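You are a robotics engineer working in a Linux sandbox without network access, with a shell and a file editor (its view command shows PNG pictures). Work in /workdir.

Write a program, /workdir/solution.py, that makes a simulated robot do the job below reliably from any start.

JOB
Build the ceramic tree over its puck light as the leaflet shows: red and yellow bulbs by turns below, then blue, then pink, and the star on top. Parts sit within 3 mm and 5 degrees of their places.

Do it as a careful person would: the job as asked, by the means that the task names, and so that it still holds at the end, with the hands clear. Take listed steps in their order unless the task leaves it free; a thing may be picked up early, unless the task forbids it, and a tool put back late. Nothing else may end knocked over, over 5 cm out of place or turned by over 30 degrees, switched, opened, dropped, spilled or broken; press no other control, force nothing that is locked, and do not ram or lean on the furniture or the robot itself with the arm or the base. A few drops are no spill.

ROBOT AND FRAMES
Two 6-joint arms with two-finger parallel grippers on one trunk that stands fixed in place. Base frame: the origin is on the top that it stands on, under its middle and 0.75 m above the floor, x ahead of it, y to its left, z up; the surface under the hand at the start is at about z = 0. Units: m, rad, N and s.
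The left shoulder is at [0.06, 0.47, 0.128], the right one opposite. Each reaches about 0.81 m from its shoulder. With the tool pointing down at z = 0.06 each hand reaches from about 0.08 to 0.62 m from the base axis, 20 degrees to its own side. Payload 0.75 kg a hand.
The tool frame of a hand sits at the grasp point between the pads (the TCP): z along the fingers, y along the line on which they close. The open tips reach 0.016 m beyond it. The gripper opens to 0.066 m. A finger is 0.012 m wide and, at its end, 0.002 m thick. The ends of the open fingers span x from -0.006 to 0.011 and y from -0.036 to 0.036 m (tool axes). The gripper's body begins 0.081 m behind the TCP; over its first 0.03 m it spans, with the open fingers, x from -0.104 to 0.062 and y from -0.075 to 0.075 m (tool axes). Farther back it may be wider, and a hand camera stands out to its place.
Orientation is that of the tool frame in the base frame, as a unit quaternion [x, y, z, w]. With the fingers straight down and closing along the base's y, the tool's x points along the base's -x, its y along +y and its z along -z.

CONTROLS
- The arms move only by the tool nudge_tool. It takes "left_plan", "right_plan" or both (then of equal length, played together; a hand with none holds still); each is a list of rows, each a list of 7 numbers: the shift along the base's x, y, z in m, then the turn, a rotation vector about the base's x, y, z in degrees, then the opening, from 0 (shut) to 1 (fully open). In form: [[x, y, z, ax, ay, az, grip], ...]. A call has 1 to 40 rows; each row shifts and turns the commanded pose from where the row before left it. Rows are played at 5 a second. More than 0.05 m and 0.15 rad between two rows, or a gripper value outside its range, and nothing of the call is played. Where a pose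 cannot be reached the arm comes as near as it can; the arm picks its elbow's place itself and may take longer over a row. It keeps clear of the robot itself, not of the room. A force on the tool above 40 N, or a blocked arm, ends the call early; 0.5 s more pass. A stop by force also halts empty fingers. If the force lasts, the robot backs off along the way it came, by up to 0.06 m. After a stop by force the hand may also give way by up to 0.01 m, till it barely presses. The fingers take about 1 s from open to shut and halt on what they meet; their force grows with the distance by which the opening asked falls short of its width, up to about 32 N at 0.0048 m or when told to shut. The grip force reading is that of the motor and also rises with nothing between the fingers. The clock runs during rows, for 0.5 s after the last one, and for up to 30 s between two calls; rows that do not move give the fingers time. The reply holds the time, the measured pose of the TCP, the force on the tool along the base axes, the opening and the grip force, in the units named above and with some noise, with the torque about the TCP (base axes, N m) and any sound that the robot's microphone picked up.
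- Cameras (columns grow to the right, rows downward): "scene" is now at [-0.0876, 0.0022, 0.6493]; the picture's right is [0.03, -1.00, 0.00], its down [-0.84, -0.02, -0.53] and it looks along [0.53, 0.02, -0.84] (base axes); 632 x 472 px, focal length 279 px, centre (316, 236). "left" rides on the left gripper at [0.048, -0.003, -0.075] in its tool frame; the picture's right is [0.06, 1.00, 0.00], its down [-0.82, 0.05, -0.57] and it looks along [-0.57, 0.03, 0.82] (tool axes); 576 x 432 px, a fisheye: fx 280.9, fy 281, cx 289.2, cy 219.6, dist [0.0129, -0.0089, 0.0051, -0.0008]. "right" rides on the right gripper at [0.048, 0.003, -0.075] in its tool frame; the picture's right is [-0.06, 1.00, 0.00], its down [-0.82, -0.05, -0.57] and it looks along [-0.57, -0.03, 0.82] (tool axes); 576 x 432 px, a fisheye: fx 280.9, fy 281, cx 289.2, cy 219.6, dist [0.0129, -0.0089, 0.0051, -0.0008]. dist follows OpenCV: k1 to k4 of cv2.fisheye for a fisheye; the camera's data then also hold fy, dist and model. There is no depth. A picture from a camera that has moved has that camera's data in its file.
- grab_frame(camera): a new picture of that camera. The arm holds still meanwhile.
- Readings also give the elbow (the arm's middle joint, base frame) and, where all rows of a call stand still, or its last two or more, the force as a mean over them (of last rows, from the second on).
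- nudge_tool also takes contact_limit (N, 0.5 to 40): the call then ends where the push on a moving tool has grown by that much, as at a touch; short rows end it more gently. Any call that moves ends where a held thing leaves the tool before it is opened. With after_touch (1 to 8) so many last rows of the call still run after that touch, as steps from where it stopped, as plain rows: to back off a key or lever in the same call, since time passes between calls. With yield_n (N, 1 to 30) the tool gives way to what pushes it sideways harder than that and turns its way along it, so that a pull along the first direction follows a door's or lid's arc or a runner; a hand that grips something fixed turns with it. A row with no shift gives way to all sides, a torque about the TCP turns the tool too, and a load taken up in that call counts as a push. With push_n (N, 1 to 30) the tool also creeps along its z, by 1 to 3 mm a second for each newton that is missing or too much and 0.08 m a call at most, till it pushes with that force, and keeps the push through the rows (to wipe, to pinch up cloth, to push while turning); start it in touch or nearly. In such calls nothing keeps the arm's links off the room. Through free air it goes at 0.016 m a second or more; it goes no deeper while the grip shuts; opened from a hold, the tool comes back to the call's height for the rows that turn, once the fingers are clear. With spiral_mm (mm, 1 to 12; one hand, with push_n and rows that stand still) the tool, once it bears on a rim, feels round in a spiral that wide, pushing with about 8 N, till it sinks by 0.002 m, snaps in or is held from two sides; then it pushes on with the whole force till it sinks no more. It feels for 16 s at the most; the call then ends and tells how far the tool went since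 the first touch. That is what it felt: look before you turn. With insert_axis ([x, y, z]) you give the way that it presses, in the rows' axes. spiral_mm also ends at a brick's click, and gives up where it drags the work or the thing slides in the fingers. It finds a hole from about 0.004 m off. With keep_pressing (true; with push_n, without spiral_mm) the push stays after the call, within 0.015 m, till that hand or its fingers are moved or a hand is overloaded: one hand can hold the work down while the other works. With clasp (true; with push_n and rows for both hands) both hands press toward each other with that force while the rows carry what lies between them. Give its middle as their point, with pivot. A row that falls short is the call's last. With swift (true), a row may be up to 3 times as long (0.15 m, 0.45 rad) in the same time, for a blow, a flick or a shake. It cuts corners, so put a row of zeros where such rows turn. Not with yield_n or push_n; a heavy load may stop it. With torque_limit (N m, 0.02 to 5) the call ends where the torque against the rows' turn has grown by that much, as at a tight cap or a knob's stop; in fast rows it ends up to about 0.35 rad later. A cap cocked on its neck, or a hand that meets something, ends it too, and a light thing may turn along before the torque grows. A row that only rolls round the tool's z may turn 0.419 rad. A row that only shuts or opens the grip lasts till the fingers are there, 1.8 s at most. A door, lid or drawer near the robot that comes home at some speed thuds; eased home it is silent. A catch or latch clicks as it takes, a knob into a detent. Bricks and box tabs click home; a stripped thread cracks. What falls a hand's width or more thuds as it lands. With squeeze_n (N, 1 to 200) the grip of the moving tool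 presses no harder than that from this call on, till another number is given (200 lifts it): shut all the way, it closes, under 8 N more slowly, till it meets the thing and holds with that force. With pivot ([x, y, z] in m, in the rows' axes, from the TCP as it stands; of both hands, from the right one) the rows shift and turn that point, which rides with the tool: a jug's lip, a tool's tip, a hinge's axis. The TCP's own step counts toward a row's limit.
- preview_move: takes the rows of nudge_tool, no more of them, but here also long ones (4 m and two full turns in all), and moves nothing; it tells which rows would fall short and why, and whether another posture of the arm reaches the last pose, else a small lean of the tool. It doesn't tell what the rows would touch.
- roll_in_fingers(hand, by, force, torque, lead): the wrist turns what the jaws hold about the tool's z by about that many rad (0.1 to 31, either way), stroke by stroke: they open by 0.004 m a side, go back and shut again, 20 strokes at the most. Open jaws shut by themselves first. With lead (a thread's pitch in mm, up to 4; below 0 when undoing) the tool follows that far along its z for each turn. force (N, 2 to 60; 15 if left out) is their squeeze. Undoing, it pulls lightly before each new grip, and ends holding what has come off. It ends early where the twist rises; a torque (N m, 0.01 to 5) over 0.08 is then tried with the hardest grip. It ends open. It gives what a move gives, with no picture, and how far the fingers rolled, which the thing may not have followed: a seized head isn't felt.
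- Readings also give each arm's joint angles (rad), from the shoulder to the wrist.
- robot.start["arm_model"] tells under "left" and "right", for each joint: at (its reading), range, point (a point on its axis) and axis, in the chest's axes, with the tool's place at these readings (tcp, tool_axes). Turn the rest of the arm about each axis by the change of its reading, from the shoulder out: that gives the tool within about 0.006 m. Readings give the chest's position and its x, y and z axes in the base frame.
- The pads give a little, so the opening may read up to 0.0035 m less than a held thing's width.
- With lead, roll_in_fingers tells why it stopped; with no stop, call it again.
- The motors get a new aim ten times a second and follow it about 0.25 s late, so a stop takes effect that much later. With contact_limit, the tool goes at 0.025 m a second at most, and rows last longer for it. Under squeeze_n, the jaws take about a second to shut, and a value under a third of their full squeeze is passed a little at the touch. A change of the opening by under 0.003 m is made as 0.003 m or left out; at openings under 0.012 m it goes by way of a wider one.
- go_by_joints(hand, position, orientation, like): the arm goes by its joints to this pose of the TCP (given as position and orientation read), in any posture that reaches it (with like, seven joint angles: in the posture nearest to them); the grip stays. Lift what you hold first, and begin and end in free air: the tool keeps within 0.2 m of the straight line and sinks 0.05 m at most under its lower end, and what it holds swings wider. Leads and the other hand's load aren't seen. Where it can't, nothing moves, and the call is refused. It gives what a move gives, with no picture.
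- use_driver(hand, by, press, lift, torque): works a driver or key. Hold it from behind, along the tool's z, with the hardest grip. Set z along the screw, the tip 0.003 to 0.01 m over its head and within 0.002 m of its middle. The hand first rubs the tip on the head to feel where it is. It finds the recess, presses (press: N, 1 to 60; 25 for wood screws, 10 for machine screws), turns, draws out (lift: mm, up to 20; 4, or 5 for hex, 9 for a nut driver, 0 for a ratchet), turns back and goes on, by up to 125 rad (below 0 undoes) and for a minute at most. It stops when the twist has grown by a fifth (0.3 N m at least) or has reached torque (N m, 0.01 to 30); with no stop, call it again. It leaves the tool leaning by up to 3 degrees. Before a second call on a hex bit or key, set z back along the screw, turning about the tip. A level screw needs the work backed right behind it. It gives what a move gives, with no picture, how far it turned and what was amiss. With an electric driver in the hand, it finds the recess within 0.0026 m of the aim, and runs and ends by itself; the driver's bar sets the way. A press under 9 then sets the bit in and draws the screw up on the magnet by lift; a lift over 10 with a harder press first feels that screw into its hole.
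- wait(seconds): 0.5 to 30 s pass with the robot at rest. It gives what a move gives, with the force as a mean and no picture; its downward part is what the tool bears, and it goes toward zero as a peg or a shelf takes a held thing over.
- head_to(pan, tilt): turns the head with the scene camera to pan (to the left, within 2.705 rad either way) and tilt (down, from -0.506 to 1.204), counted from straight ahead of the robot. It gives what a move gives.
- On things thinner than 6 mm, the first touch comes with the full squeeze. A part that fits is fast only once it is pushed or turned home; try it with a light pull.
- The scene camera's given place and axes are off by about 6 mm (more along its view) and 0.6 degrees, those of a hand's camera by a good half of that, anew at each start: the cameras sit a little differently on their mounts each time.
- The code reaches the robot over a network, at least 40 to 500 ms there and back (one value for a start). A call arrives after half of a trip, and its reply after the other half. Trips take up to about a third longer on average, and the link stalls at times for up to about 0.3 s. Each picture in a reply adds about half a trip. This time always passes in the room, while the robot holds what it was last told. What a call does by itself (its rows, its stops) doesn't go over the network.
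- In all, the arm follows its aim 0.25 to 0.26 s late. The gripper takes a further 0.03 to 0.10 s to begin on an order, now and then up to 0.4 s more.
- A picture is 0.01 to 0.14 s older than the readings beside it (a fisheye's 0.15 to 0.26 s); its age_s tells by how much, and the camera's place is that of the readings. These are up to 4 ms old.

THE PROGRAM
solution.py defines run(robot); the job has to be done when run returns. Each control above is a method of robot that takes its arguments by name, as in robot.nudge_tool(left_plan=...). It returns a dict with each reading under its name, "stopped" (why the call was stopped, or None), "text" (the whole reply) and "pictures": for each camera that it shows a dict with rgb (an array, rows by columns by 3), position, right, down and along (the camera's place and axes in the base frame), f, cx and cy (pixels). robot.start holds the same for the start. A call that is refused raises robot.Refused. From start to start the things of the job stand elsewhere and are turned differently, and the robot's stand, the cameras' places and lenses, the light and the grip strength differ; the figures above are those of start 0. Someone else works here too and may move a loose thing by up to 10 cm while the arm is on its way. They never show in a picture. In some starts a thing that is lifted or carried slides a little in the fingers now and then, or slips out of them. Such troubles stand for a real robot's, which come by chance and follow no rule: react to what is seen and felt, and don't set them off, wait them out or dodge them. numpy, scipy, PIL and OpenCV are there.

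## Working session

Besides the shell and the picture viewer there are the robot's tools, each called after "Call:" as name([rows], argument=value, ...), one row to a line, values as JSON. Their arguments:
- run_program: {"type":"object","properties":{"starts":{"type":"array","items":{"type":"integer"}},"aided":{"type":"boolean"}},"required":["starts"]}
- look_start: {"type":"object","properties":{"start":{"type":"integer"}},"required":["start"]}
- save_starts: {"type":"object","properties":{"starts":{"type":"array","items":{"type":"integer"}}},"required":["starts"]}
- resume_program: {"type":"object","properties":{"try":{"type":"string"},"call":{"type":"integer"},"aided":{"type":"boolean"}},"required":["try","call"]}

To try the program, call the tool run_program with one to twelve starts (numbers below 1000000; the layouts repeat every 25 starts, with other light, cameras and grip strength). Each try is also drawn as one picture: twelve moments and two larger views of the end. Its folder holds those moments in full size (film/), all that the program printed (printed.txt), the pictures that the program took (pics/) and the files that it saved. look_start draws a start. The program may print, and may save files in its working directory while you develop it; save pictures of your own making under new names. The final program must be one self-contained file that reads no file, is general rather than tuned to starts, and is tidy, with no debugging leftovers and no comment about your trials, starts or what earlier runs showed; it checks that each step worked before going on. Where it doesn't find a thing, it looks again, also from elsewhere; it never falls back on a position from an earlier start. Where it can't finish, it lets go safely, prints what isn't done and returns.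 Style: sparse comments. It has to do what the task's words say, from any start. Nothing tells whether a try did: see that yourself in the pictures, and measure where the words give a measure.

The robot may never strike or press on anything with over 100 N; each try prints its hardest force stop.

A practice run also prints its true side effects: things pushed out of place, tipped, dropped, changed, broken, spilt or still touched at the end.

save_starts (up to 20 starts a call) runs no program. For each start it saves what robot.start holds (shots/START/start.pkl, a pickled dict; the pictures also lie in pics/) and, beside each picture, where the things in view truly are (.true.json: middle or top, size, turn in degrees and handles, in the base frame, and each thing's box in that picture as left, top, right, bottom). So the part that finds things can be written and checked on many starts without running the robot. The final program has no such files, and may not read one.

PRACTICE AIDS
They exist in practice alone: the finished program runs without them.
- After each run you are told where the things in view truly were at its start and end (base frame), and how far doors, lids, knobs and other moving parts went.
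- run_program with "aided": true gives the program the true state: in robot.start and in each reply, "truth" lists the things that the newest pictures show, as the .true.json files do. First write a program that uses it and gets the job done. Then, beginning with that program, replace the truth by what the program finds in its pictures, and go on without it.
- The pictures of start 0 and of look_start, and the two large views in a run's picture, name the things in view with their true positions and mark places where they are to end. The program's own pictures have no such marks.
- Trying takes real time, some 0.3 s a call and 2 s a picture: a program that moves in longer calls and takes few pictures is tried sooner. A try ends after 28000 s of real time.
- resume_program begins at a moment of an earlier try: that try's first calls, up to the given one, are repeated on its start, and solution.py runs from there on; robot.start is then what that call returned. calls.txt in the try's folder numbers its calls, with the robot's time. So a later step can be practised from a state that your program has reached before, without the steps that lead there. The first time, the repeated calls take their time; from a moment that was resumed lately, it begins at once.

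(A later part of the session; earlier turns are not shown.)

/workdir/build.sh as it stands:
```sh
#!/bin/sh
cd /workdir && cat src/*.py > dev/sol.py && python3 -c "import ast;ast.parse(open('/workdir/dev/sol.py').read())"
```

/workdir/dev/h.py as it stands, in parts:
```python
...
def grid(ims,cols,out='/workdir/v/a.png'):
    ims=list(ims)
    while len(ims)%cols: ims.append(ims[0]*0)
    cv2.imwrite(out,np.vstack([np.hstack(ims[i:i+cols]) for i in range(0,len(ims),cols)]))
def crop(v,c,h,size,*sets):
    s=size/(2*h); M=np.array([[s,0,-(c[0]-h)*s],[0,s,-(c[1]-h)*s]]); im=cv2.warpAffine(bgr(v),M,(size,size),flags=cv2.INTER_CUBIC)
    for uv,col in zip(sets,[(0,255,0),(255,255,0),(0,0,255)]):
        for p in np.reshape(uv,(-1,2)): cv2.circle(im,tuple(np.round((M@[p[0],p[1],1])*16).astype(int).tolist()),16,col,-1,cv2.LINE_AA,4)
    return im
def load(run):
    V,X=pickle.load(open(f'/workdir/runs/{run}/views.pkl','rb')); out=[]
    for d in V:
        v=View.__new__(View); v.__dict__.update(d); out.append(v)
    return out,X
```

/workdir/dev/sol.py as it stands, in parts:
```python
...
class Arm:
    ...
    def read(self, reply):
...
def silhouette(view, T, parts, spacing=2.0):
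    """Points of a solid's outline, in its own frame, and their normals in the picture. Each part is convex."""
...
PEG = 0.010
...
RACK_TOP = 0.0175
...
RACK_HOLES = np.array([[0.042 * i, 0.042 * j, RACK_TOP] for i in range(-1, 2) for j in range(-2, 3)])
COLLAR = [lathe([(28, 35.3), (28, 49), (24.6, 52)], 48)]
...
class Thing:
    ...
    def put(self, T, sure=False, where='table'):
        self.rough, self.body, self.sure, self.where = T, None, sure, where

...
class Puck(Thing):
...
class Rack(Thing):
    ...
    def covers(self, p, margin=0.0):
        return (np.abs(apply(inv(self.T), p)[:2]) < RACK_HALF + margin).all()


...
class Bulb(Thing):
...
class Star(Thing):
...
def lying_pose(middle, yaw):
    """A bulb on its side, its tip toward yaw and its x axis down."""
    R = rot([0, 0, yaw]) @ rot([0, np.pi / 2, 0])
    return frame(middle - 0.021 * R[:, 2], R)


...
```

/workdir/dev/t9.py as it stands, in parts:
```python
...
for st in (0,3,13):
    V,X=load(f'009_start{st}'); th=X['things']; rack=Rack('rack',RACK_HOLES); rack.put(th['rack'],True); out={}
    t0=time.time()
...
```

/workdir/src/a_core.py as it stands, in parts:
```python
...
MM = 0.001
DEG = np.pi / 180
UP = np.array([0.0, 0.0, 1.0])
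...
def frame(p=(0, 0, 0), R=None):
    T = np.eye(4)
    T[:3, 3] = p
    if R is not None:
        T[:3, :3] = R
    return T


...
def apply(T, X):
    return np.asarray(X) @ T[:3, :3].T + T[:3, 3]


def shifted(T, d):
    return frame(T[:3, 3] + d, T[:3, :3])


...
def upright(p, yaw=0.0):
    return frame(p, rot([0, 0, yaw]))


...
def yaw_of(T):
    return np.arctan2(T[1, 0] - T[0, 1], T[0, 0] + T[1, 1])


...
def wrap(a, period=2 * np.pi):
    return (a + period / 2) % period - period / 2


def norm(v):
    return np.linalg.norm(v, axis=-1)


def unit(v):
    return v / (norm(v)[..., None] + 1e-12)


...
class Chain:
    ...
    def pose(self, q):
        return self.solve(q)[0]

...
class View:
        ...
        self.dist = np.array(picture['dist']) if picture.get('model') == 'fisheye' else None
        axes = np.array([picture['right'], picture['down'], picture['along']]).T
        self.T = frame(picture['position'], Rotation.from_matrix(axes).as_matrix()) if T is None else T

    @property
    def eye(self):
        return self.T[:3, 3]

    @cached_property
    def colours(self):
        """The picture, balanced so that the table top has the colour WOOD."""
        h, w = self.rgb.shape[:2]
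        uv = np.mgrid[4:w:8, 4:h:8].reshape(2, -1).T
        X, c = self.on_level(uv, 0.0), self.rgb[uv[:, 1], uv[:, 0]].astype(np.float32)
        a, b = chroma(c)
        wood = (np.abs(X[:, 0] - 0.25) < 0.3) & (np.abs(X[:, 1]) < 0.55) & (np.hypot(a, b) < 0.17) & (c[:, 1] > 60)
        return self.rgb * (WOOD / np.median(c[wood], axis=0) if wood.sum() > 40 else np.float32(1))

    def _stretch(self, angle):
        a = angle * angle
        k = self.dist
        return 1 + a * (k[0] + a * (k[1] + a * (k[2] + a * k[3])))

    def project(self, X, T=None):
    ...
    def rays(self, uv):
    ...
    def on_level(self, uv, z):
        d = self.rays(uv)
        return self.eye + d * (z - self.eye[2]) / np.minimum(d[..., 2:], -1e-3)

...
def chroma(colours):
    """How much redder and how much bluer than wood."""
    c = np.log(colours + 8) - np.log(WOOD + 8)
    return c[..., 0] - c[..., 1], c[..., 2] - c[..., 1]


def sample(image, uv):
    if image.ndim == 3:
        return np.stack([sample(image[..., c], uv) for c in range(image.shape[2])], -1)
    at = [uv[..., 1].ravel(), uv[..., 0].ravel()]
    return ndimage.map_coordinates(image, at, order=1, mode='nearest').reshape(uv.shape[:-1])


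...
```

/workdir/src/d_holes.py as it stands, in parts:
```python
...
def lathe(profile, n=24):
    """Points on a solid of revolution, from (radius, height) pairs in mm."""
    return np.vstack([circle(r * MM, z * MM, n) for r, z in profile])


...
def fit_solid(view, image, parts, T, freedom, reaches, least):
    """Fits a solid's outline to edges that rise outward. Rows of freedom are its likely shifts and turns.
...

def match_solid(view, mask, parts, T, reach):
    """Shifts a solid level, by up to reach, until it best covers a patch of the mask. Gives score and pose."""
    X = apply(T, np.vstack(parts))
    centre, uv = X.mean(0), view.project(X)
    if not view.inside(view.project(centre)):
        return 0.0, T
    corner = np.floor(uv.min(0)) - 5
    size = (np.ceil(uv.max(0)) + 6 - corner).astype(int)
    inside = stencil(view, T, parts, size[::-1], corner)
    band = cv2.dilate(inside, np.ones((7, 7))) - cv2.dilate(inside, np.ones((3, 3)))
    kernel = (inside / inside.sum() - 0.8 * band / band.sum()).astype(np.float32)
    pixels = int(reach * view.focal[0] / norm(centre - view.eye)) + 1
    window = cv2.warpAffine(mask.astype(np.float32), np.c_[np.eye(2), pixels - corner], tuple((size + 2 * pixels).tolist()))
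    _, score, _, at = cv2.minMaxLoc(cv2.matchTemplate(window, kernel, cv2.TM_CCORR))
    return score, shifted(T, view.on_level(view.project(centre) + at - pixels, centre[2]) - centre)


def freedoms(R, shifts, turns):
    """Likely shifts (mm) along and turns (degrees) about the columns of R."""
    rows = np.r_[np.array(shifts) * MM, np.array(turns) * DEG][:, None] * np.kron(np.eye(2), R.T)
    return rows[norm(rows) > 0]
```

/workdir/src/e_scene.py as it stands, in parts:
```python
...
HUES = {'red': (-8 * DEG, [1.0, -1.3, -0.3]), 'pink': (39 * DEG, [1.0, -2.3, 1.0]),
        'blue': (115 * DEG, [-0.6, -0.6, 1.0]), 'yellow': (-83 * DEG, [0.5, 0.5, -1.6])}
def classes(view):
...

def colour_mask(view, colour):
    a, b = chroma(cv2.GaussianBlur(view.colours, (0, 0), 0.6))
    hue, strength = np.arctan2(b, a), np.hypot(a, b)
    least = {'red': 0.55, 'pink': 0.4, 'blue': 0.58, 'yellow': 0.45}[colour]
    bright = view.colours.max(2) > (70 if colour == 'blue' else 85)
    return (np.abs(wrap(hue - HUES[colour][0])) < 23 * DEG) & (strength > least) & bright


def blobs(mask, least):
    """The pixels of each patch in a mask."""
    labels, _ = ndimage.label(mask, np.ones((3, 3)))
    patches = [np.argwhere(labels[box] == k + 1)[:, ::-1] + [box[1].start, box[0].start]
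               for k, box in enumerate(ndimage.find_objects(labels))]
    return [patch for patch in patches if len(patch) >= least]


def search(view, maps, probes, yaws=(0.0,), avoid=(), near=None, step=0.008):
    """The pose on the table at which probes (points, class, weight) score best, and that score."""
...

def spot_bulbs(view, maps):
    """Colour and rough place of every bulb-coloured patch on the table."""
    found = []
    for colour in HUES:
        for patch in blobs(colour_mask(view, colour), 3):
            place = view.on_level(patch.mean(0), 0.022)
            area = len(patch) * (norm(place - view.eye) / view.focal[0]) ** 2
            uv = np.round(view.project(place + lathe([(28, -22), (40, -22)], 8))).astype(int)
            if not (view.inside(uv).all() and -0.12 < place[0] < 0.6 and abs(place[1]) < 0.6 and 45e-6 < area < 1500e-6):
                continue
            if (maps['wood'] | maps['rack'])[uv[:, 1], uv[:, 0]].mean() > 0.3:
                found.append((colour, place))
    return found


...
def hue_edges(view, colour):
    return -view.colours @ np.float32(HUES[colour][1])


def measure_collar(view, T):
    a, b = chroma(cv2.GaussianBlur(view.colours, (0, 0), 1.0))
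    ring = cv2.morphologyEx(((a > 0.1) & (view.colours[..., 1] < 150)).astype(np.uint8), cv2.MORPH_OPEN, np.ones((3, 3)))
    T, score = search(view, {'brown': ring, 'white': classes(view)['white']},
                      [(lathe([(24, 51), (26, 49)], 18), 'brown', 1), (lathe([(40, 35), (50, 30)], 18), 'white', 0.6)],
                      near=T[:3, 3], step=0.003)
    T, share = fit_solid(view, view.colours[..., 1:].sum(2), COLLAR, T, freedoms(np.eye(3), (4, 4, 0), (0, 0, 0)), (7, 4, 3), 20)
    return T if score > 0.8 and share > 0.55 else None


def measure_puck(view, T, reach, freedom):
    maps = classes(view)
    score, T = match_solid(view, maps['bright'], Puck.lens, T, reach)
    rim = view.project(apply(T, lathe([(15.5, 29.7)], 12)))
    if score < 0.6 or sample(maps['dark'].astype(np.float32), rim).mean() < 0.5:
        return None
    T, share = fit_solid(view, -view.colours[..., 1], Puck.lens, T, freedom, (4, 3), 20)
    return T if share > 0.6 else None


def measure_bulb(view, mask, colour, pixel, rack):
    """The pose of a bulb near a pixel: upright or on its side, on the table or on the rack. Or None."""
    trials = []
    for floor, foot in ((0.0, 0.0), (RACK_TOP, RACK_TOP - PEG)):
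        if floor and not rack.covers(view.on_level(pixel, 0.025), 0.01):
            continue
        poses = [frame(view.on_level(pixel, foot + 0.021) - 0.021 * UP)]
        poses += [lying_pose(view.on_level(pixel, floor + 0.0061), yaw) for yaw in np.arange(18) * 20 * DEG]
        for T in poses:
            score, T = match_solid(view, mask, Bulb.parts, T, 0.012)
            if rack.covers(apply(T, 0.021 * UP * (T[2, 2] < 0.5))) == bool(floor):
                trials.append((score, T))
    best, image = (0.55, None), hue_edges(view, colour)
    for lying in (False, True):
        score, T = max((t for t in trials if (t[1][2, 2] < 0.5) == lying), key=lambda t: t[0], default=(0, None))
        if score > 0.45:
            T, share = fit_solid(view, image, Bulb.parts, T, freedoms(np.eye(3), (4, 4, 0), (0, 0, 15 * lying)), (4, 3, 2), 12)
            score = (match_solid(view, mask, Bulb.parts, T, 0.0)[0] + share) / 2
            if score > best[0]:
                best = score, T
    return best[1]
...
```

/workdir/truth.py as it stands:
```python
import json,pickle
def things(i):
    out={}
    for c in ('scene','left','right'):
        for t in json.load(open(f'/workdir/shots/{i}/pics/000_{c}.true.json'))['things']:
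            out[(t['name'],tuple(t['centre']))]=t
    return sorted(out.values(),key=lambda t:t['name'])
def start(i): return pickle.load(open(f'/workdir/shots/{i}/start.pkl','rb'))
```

View /workdir/v/a.png

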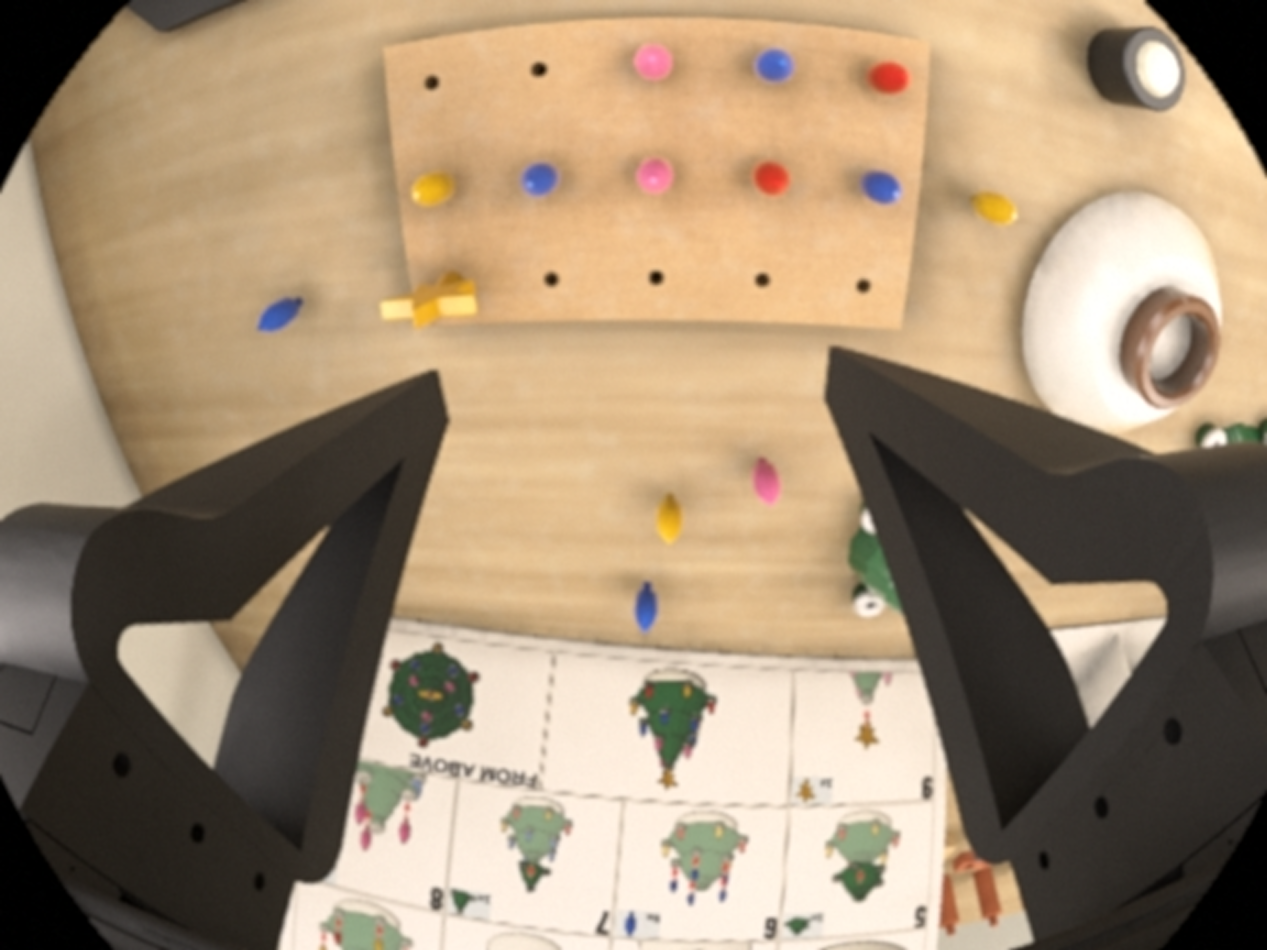

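View /workdir/v/b.png

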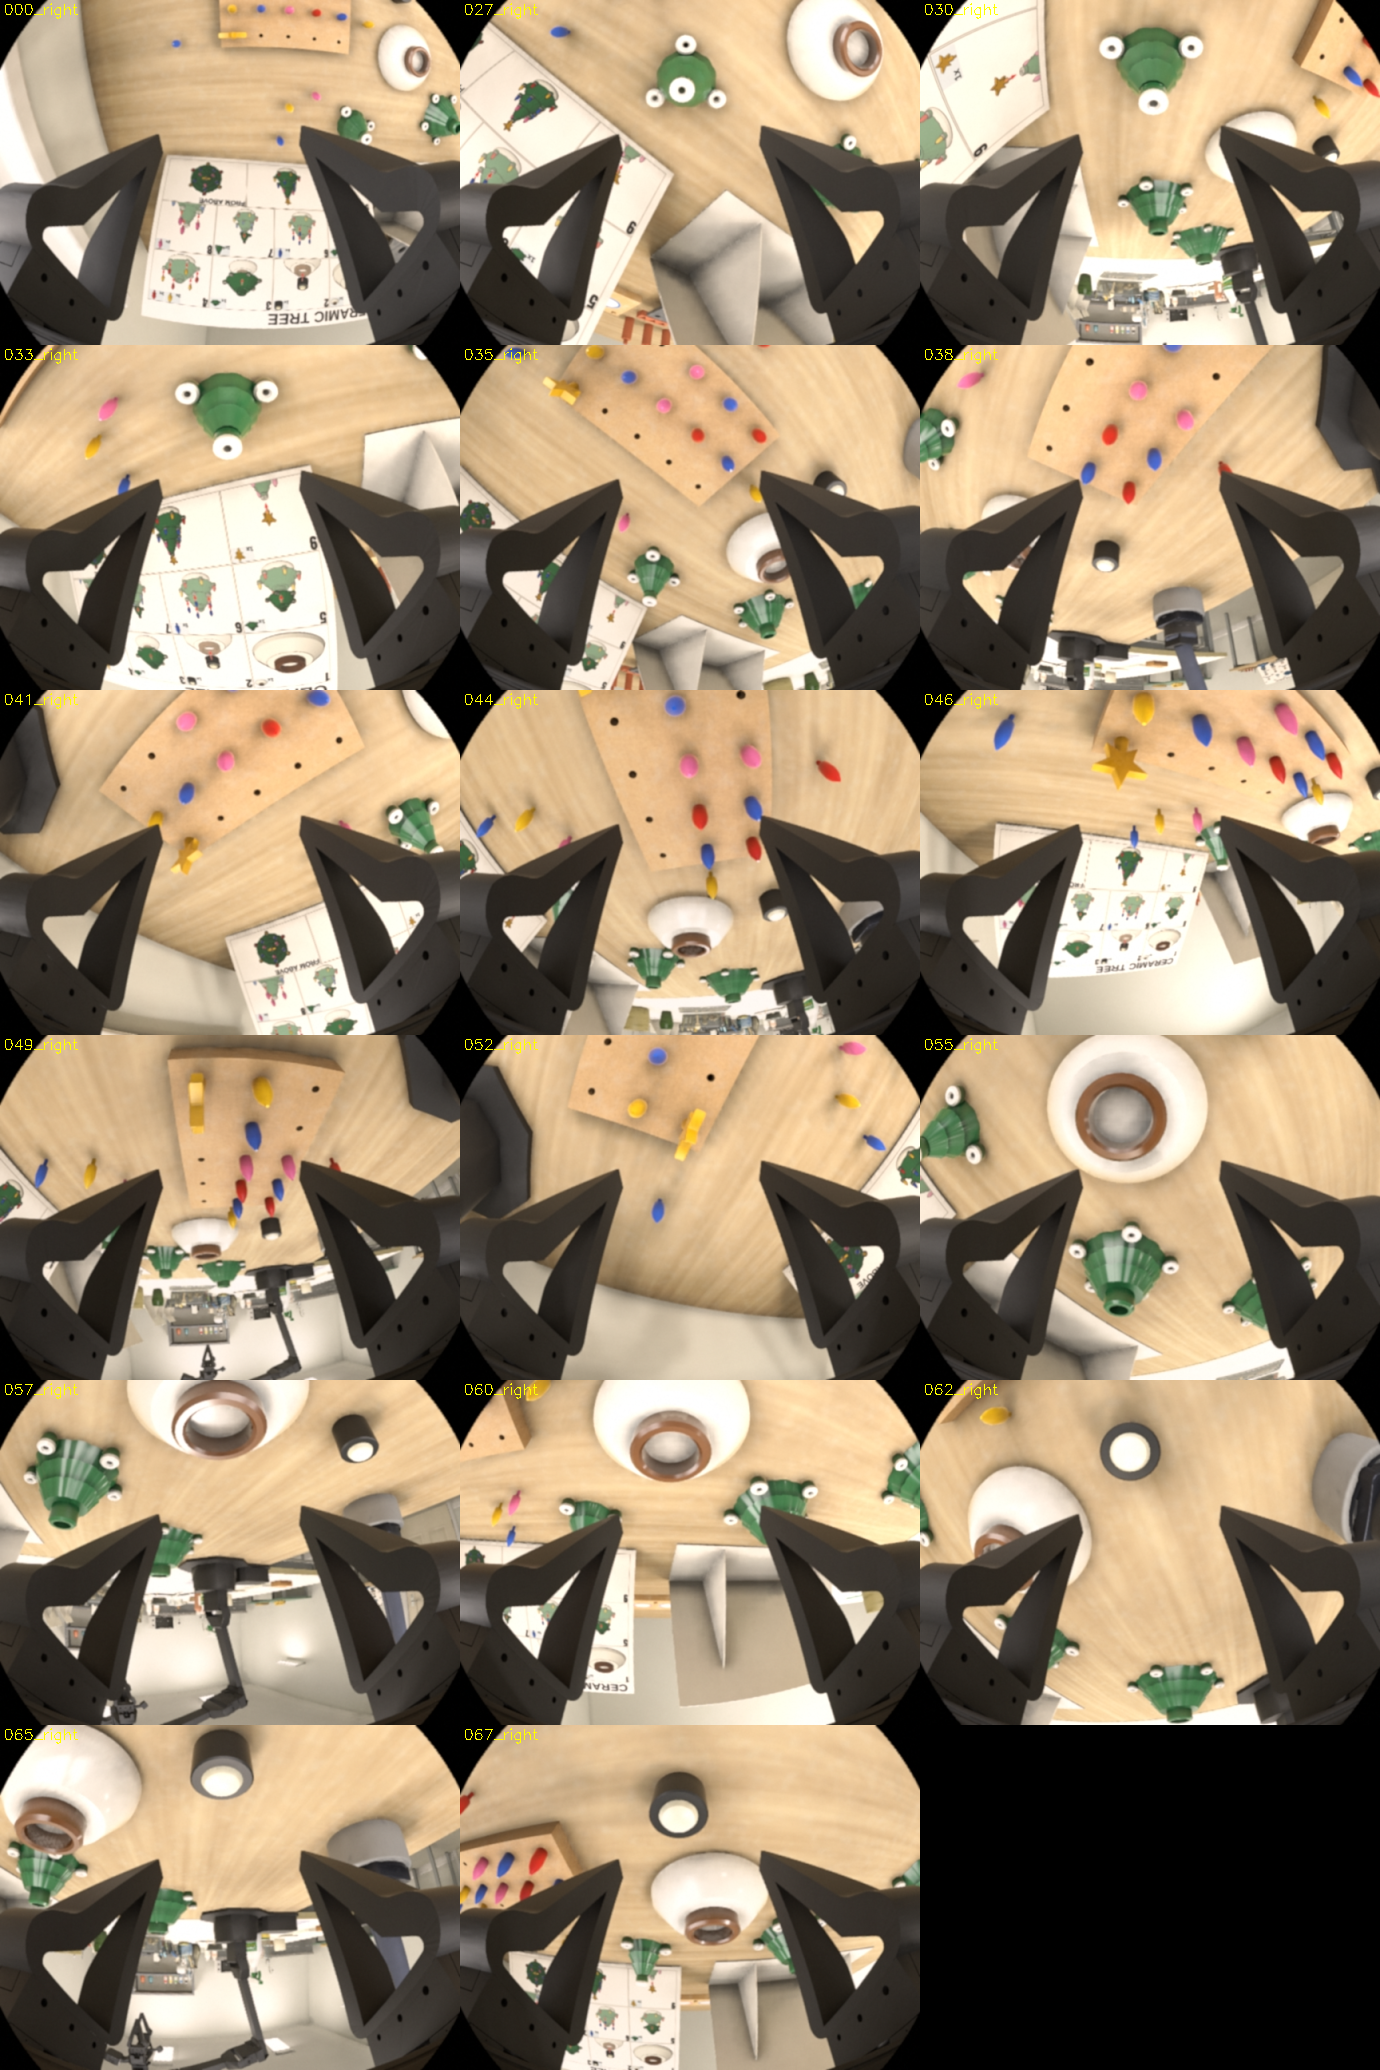

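```bash
cd /workdir && python3 - <<'E'
import re
def sub(f,a,b,n=1):
    s=open(f).read(); assert a in s,(f,a); open(f,'w').write(s.replace(a,b) if n==0 else s.replace(a,b,n))

# ---- outlines
sub('src/d_holes.py','''def match_solid(view, mask, parts, T, reach):
    """Shifts a solid level, by up to reach, until it best covers a patch of the mask. Gives score and pose."""''',
'''def match_solid(view, mask, parts, T, reach, across=UP):
    """Shifts a solid across an axis, by up to reach, until it best covers a patch of the mask. Gives score and pose."""''')
sub('src/d_holes.py','''    return score, shifted(T, view.on_level(view.project(centre) + at - pixels, centre[2]) - centre)
''','''    ray = view.rays(view.project(centre) + at - pixels)
    return score, shifted(T, view.eye + ray * ((centre - view.eye) @ across) / (ray @ across) - centre)
''')
sub('src/d_holes.py','''def freedoms(R, shifts, turns):
    """Likely shifts (mm) along and turns (degrees) about the columns of R."""
    rows = np.r_[np.array(shifts) * MM, np.array(turns) * DEG][:, None] * np.kron(np.eye(2), R.T)
''','''def freedoms(shifts, turns=(0, 0, 0), R=np.eye(3), lever=np.zeros(3)):
    """Likely shifts (mm) along and turns (degrees) about the columns of R; lever leads from the pivot to the origin."""
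    rows = np.r_[np.array(shifts) * MM, np.array(turns) * DEG][:, None] * np.kron(np.eye(2), R.T)
    rows[:, :3] += np.cross(rows[:, 3:], lever)
''')
s=open('src/e_scene.py').read()
s=s[:s.index('def measure_collar')]+'''def measure_collar(view, T):
    a, b = chroma(cv2.GaussianBlur(view.colours, (0, 0), 1.0))
    ring = cv2.morphologyEx(((a > 0.1) & (view.colours[..., 1] < 150)).astype(np.uint8), cv2.MORPH_OPEN, np.ones((3, 3)))
    T, score = search(view, {'brown': ring, 'white': classes(view)['white']},
                      [(lathe([(24, 51), (26, 49)], 18), 'brown', 1), (lathe([(40, 35), (50, 30)], 18), 'white', 0.6)],
                      near=T[:3, 3], step=0.003)
    T, share = fit_solid(view, view.colours[..., 1:].sum(2), COLLAR, T, freedoms((4, 4, 0)), (7, 4, 3), 20)
    return T if score > 0.8 and share > 0.55 else None


def measure_puck(view, T, reach, freedom, across=UP):
    maps = classes(view)
    score, T = match_solid(view, maps['bright'], Puck.lens, T, reach, across)
    rim = view.project(apply(T, lathe([(15.5, 29.7)], 12)))
    if score < 0.6 or sample(maps['dark'].astype(np.float32), rim).mean() < 0.5:
        return None
    T, share = fit_solid(view, -view.colours[..., 1], Puck.lens, T, freedom, (4, 3), 20)
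    return T if share > 0.6 else None


def measure_coloured(view, thing, T, reach, freedom, across=UP):
    """Fits a bulb or the star near a pose. Gives the quality of the fit, from 0 to 1, and the pose."""
    mask = view.mask(thing.colour)
    score, T = match_solid(view, mask, thing.parts, T, reach, across)
    if score < 0.35:
        return 0.0, T
    T, share = fit_solid(view, hue_edges(view, thing.colour), thing.parts, T, freedom, (4, 3, 2), 12)
    return (match_solid(view, mask, thing.parts, T, 0.0)[0] + share) / 2, T


def measure_bulb(view, bulb, pixel, rack):
    """The pose of a bulb near a pixel: upright or on its side, on the table or on the rack. Or None."""
    trials = []
    for floor, foot in ((0.0, 0.0), (RACK_TOP, RACK_TOP - PEG)):
        if floor and not rack.covers(view.on_level(pixel, 0.025), 0.01):
            continue
        poses = [frame(view.on_level(pixel, foot + 0.021) - 0.021 * UP)]
        poses += [lying_pose(view.on_level(pixel, floor + 0.0061), yaw) for yaw in np.arange(18) * 20 * DEG]
        for T in poses:
            score, T = match_solid(view, view.mask(bulb.colour), bulb.parts, T, 0.012)
            if rack.covers(apply(T, 0.021 * UP * (T[2, 2] < 0.5))) == bool(floor):
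                trials.append((score, T))
    best = 0.6, None
    for lying in (False, True):
        score, T = max((t for t in trials if (t[1][2, 2] < 0.5) == lying), key=lambda t: t[0], default=(0, None))
        if score > 0.45:
            fit = measure_coloured(view, bulb, T, 0.0, freedoms((4, 4, 0), (0, 0, 15 * lying)))
            best = max(best, fit, key=lambda t: t[0])
    return best[1]


def measure_star(view, star, seats):
    """The pose of the star, upright at one of the seats, or None."""
    mask = view.mask(star.colour)
    seats = [p for p in seats if sample(mask.astype(np.float32), view.project(p + lathe([(2, 28), (2, 36)], 3))).max() > 0.5]
    trials = [match_solid(view, mask, star.parts, upright(p, yaw), 0.003) for p in seats for yaw in np.arange(12) * 15 * DEG]
    score, T = max(trials, key=lambda t: t[0], default=(0, None))
    if score < 0.55:
        return None
    quality, T = measure_coloured(view, star, T, 0.0, freedoms((2, 2, 0), (0, 0, 10)))
    return T if quality > 0.62 else None
'''
s=s.replace("blobs(colour_mask(view, colour), 3)","blobs(view.mask(colour) & ~hidden, 3)").replace("def spot_bulbs(view, maps):","def spot_bulbs(view, maps, hidden):")
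s=s.replace('''def colour_mask(view, colour):
    a, b = chroma(cv2.GaussianBlur(view.colours, (0, 0), 0.6))
    hue, strength = np.arctan2(b, a), np.hypot(a, b)
    least = {'red': 0.55, 'pink': 0.4, 'blue': 0.58, 'yellow': 0.45}[colour]
    bright = view.colours.max(2) > (70 if colour == 'blue' else 85)
    return (np.abs(wrap(hue - HUES[colour][0])) < 23 * DEG) & (strength > least) & bright
''','''def colour_masks(colours):
    a, b = chroma(cv2.GaussianBlur(colours, (0, 0), 0.6))
    hue, strength, light = np.arctan2(b, a), np.hypot(a, b), colours.max(2)
    limits = {'red': (0.55, 85), 'pink': (0.4, 85), 'blue': (0.58, 70), 'yellow': (0.45, 85)}
    return {colour: (np.abs(wrap(hue - HUES[colour][0])) < 23 * DEG) & (strength > least) & (light > darkest)
            for colour, (least, darkest) in limits.items()}
''').replace("view.mask(colour)","view.masks[colour]").replace("view.mask(thing.colour)","view.masks[thing.colour]").replace("view.mask(bulb.colour)","view.masks[bulb.colour]").replace("view.mask(star.colour)","view.masks[star.colour]")
open('src/e_scene.py','w').write(s)
sub('src/a_core.py','''    def _stretch(self, angle):''','''    @cached_property
    def masks(self):
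        return colour_masks(self.colours)

    def steepness(self, p):
        return unit(self.eye - p)[..., 2]

    def _stretch(self, angle):''')
E
./build.sh; cat > dev/t10.py <<'E'
from h import *
for st in (0,3,13):
    V,X=load(f'009_start{st}'); th=X['things']; rack=Rack('rack',RACK_HOLES); rack.put(th['rack'],True); star=Star('star')
    for v in V:
        if v.tag not in('rack','star'): continue
        out=[]
        for k,p in enumerate(apply(rack.T,RACK_HOLES)-PEG*UP):
            if sample(v.masks['yellow'].astype('f4'),v.project(p+lathe([(2,28),(2,36)],3))).max()<0.5: continue
            sc,T=max([match_solid(v,v.masks['yellow'],Star.parts,upright(p,y),0.003) for y in np.arange(12)*15*DEG],key=lambda t:t[0])
            q,T=measure_coloured(v,star,T,0,freedoms((2,2,0),(0,0,10)))
            qb,_=measure_coloured(v,Bulb('yellow'),frame(p),0.003,freedoms((2,2,0)))
            out.append('h%d %.2f %.2f (bulb %.2f) %s yaw %.0f d%.0f st%.2f'%(k,sc,q,qb,np.round((T[:2,3]-p[:2])*1000,1),np.degrees(yaw_of(T)),norm(v.eye-p)*1000,v.steepness(p)))
        print(st,v.tag,' | '.join(out))
E
cd dev && python3 t10.py
```

```text
0 rack h5 0.35 0.18 (bulb 0.63) [ 0.4 -0.7] yaw 15 d243 st0.93 | h10 0.58 0.57 (bulb 0.42) [ 0.5 -0.1] yaw -1 d252 st0.90
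0 rack 
0 rack h10 0.66 0.67 (bulb 0.46) [-0.5  0.6] yaw -1 d237 st0.77
0 rack h10 0.00 0.00 (bulb 0.00) [0. 0.] yaw 0 d174 st0.94
0 star h5 0.47 0.40 (bulb 0.90) [-0.8  0.2] yaw 120 d160 st0.85 | h10 0.85 0.86 (bulb 0.26) [-0.4 -0.2] yaw -1 d184 st0.74
0 star h5 0.46 0.35 (bulb 0.82) [-1.2  0.9] yaw 32 d169 st0.84 | h10 0.54 0.54 (bulb 0.00) [ 0.2 -0.6] yaw -1 d165 st0.86
0 star h5 0.32 0.00 (bulb 0.68) [0.4 0.8] yaw 150 d194 st0.97 | h10 0.79 0.81 (bulb 0.42) [0.  0.7] yaw -0 d194 st0.97
3 rack h10 0.55 0.65 (bulb 0.35) [0.2 0.1] yaw -1 d240 st0.91
3 rack 
3 rack h10 0.66 0.72 (bulb 0.44) [-0.3  0.5] yaw -1 d230 st0.78
3 rack h10 0.36 0.00 (bulb 0.32) [-2.8  1.9] yaw 15 d218 st0.52
3 star h10 0.88 0.88 (bulb 0.27) [-0.7 -0.2] yaw -1 d175 st0.76
3 star h10 0.59 0.54 (bulb 0.00) [ 0.2 -0.5] yaw -1 d168 st0.85
3 star h10 0.68 0.73 (bulb 0.55) [-0.1  0. ] yaw -1 d182 st0.99
13 rack h5 0.37 0.31 (bulb 0.76) [ 0.1 -0.3] yaw 15 d245 st0.94 | h10 0.56 0.67 (bulb 0.38) [ 0.4 -0. ] yaw -0 d252 st0.91 | h12 0.32 0.00 (bulb 0.78) [-0. -0.] yaw 90 d240 st0.96
13 rack h12 0.32 0.00 (bulb 0.83) [ 0. -0.] yaw 165 d194 st0.96
13 rack h5 0.39 0.35 (bulb 0.46) [-1.2  4.2] yaw 16 d227 st0.82 | h10 0.68 0.69 (bulb 0.36) [-0.6  0.7] yaw 0 d238 st0.78 | h12 0.41 0.38 (bulb 0.83) [ 1.6 -1.4] yaw 59 d207 st0.90
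13 rack h5 0.39 0.48 (bulb 0.54) [-1.5  1.1] yaw 30 d209 st0.73 | h10 0.78 0.77 (bulb 0.42) [-0.9  0.7] yaw 1 d228 st0.67 | h12 0.51 0.50 (bulb 0.80) [-0.6 -0.4] yaw 75 d197 st0.78
13 star h4 0.00 0.00 (bulb 0.00) [0. 0.] yaw 0 d248 st0.57 | h5 0.42 0.32 (bulb 0.87) [-1.9 -0.4] yaw 120 d163 st0.86 | h10 0.88 0.87 (bulb 0.28) [-0.6 -0.4] yaw 0 d187 st0.75 | h12 0.52 0.51 (bulb 0.77) [-1.8 -2.1] yaw 135 d218 st0.65
13 star h5 0.49 0.46 (bulb 0.77) [0.3 1.9] yaw 13 d176 st0.83 | h10 0.56 0.60 (bulb 0.00) [ 0.1 -0.2] yaw 2 d174 st0.84 | h12 0.50 0.39 (bulb 0.79) [-0.8 -4.9] yaw -0 d230 st0.64
13 star h5 0.31 0.00 (bulb 0.76) [-0.1  0.6] yaw 150 d191 st0.98 | h10 0.88 0.88 (bulb 0.41) [-0.2  0.4] yaw 0 d190 st0.98
```

```bash
cd /workdir/dev && cat > t11.py <<'E'
from h import *
ims=[]
for st in (0,3,13):
    V,X=load(f'009_start{st}'); th=X['things']; star=Star('star'); p=apply(th['rack'],RACK_HOLES[10])-PEG*UP
    for v in V:
        if v.tag!='star': continue
        q,T=measure_coloured(v,star,frame(p),0.003,freedoms((2,2,0),(0,0,10)))
        pts,_=silhouette(v,T,Star.parts); c=v.project(p+0.03*UP)
        im=crop(v,c,50,300,v.project(apply(T,pts)))
        m=v.masks['yellow'].astype('u1')*255; s=3; M=np.array([[s,0,-(c[0]-50)*s],[0,s,-(c[1]-50)*s]]); mm=cv2.warpAffine(m,M,(300,300),flags=0)
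        im[(cv2.morphologyEx(mm,cv2.MORPH_GRADIENT,np.ones((2,2)))>0)]=(255,0,0); ims.append(im)
grid(ims,3)
E
python3 t11.py
```

```text
(no output)
```

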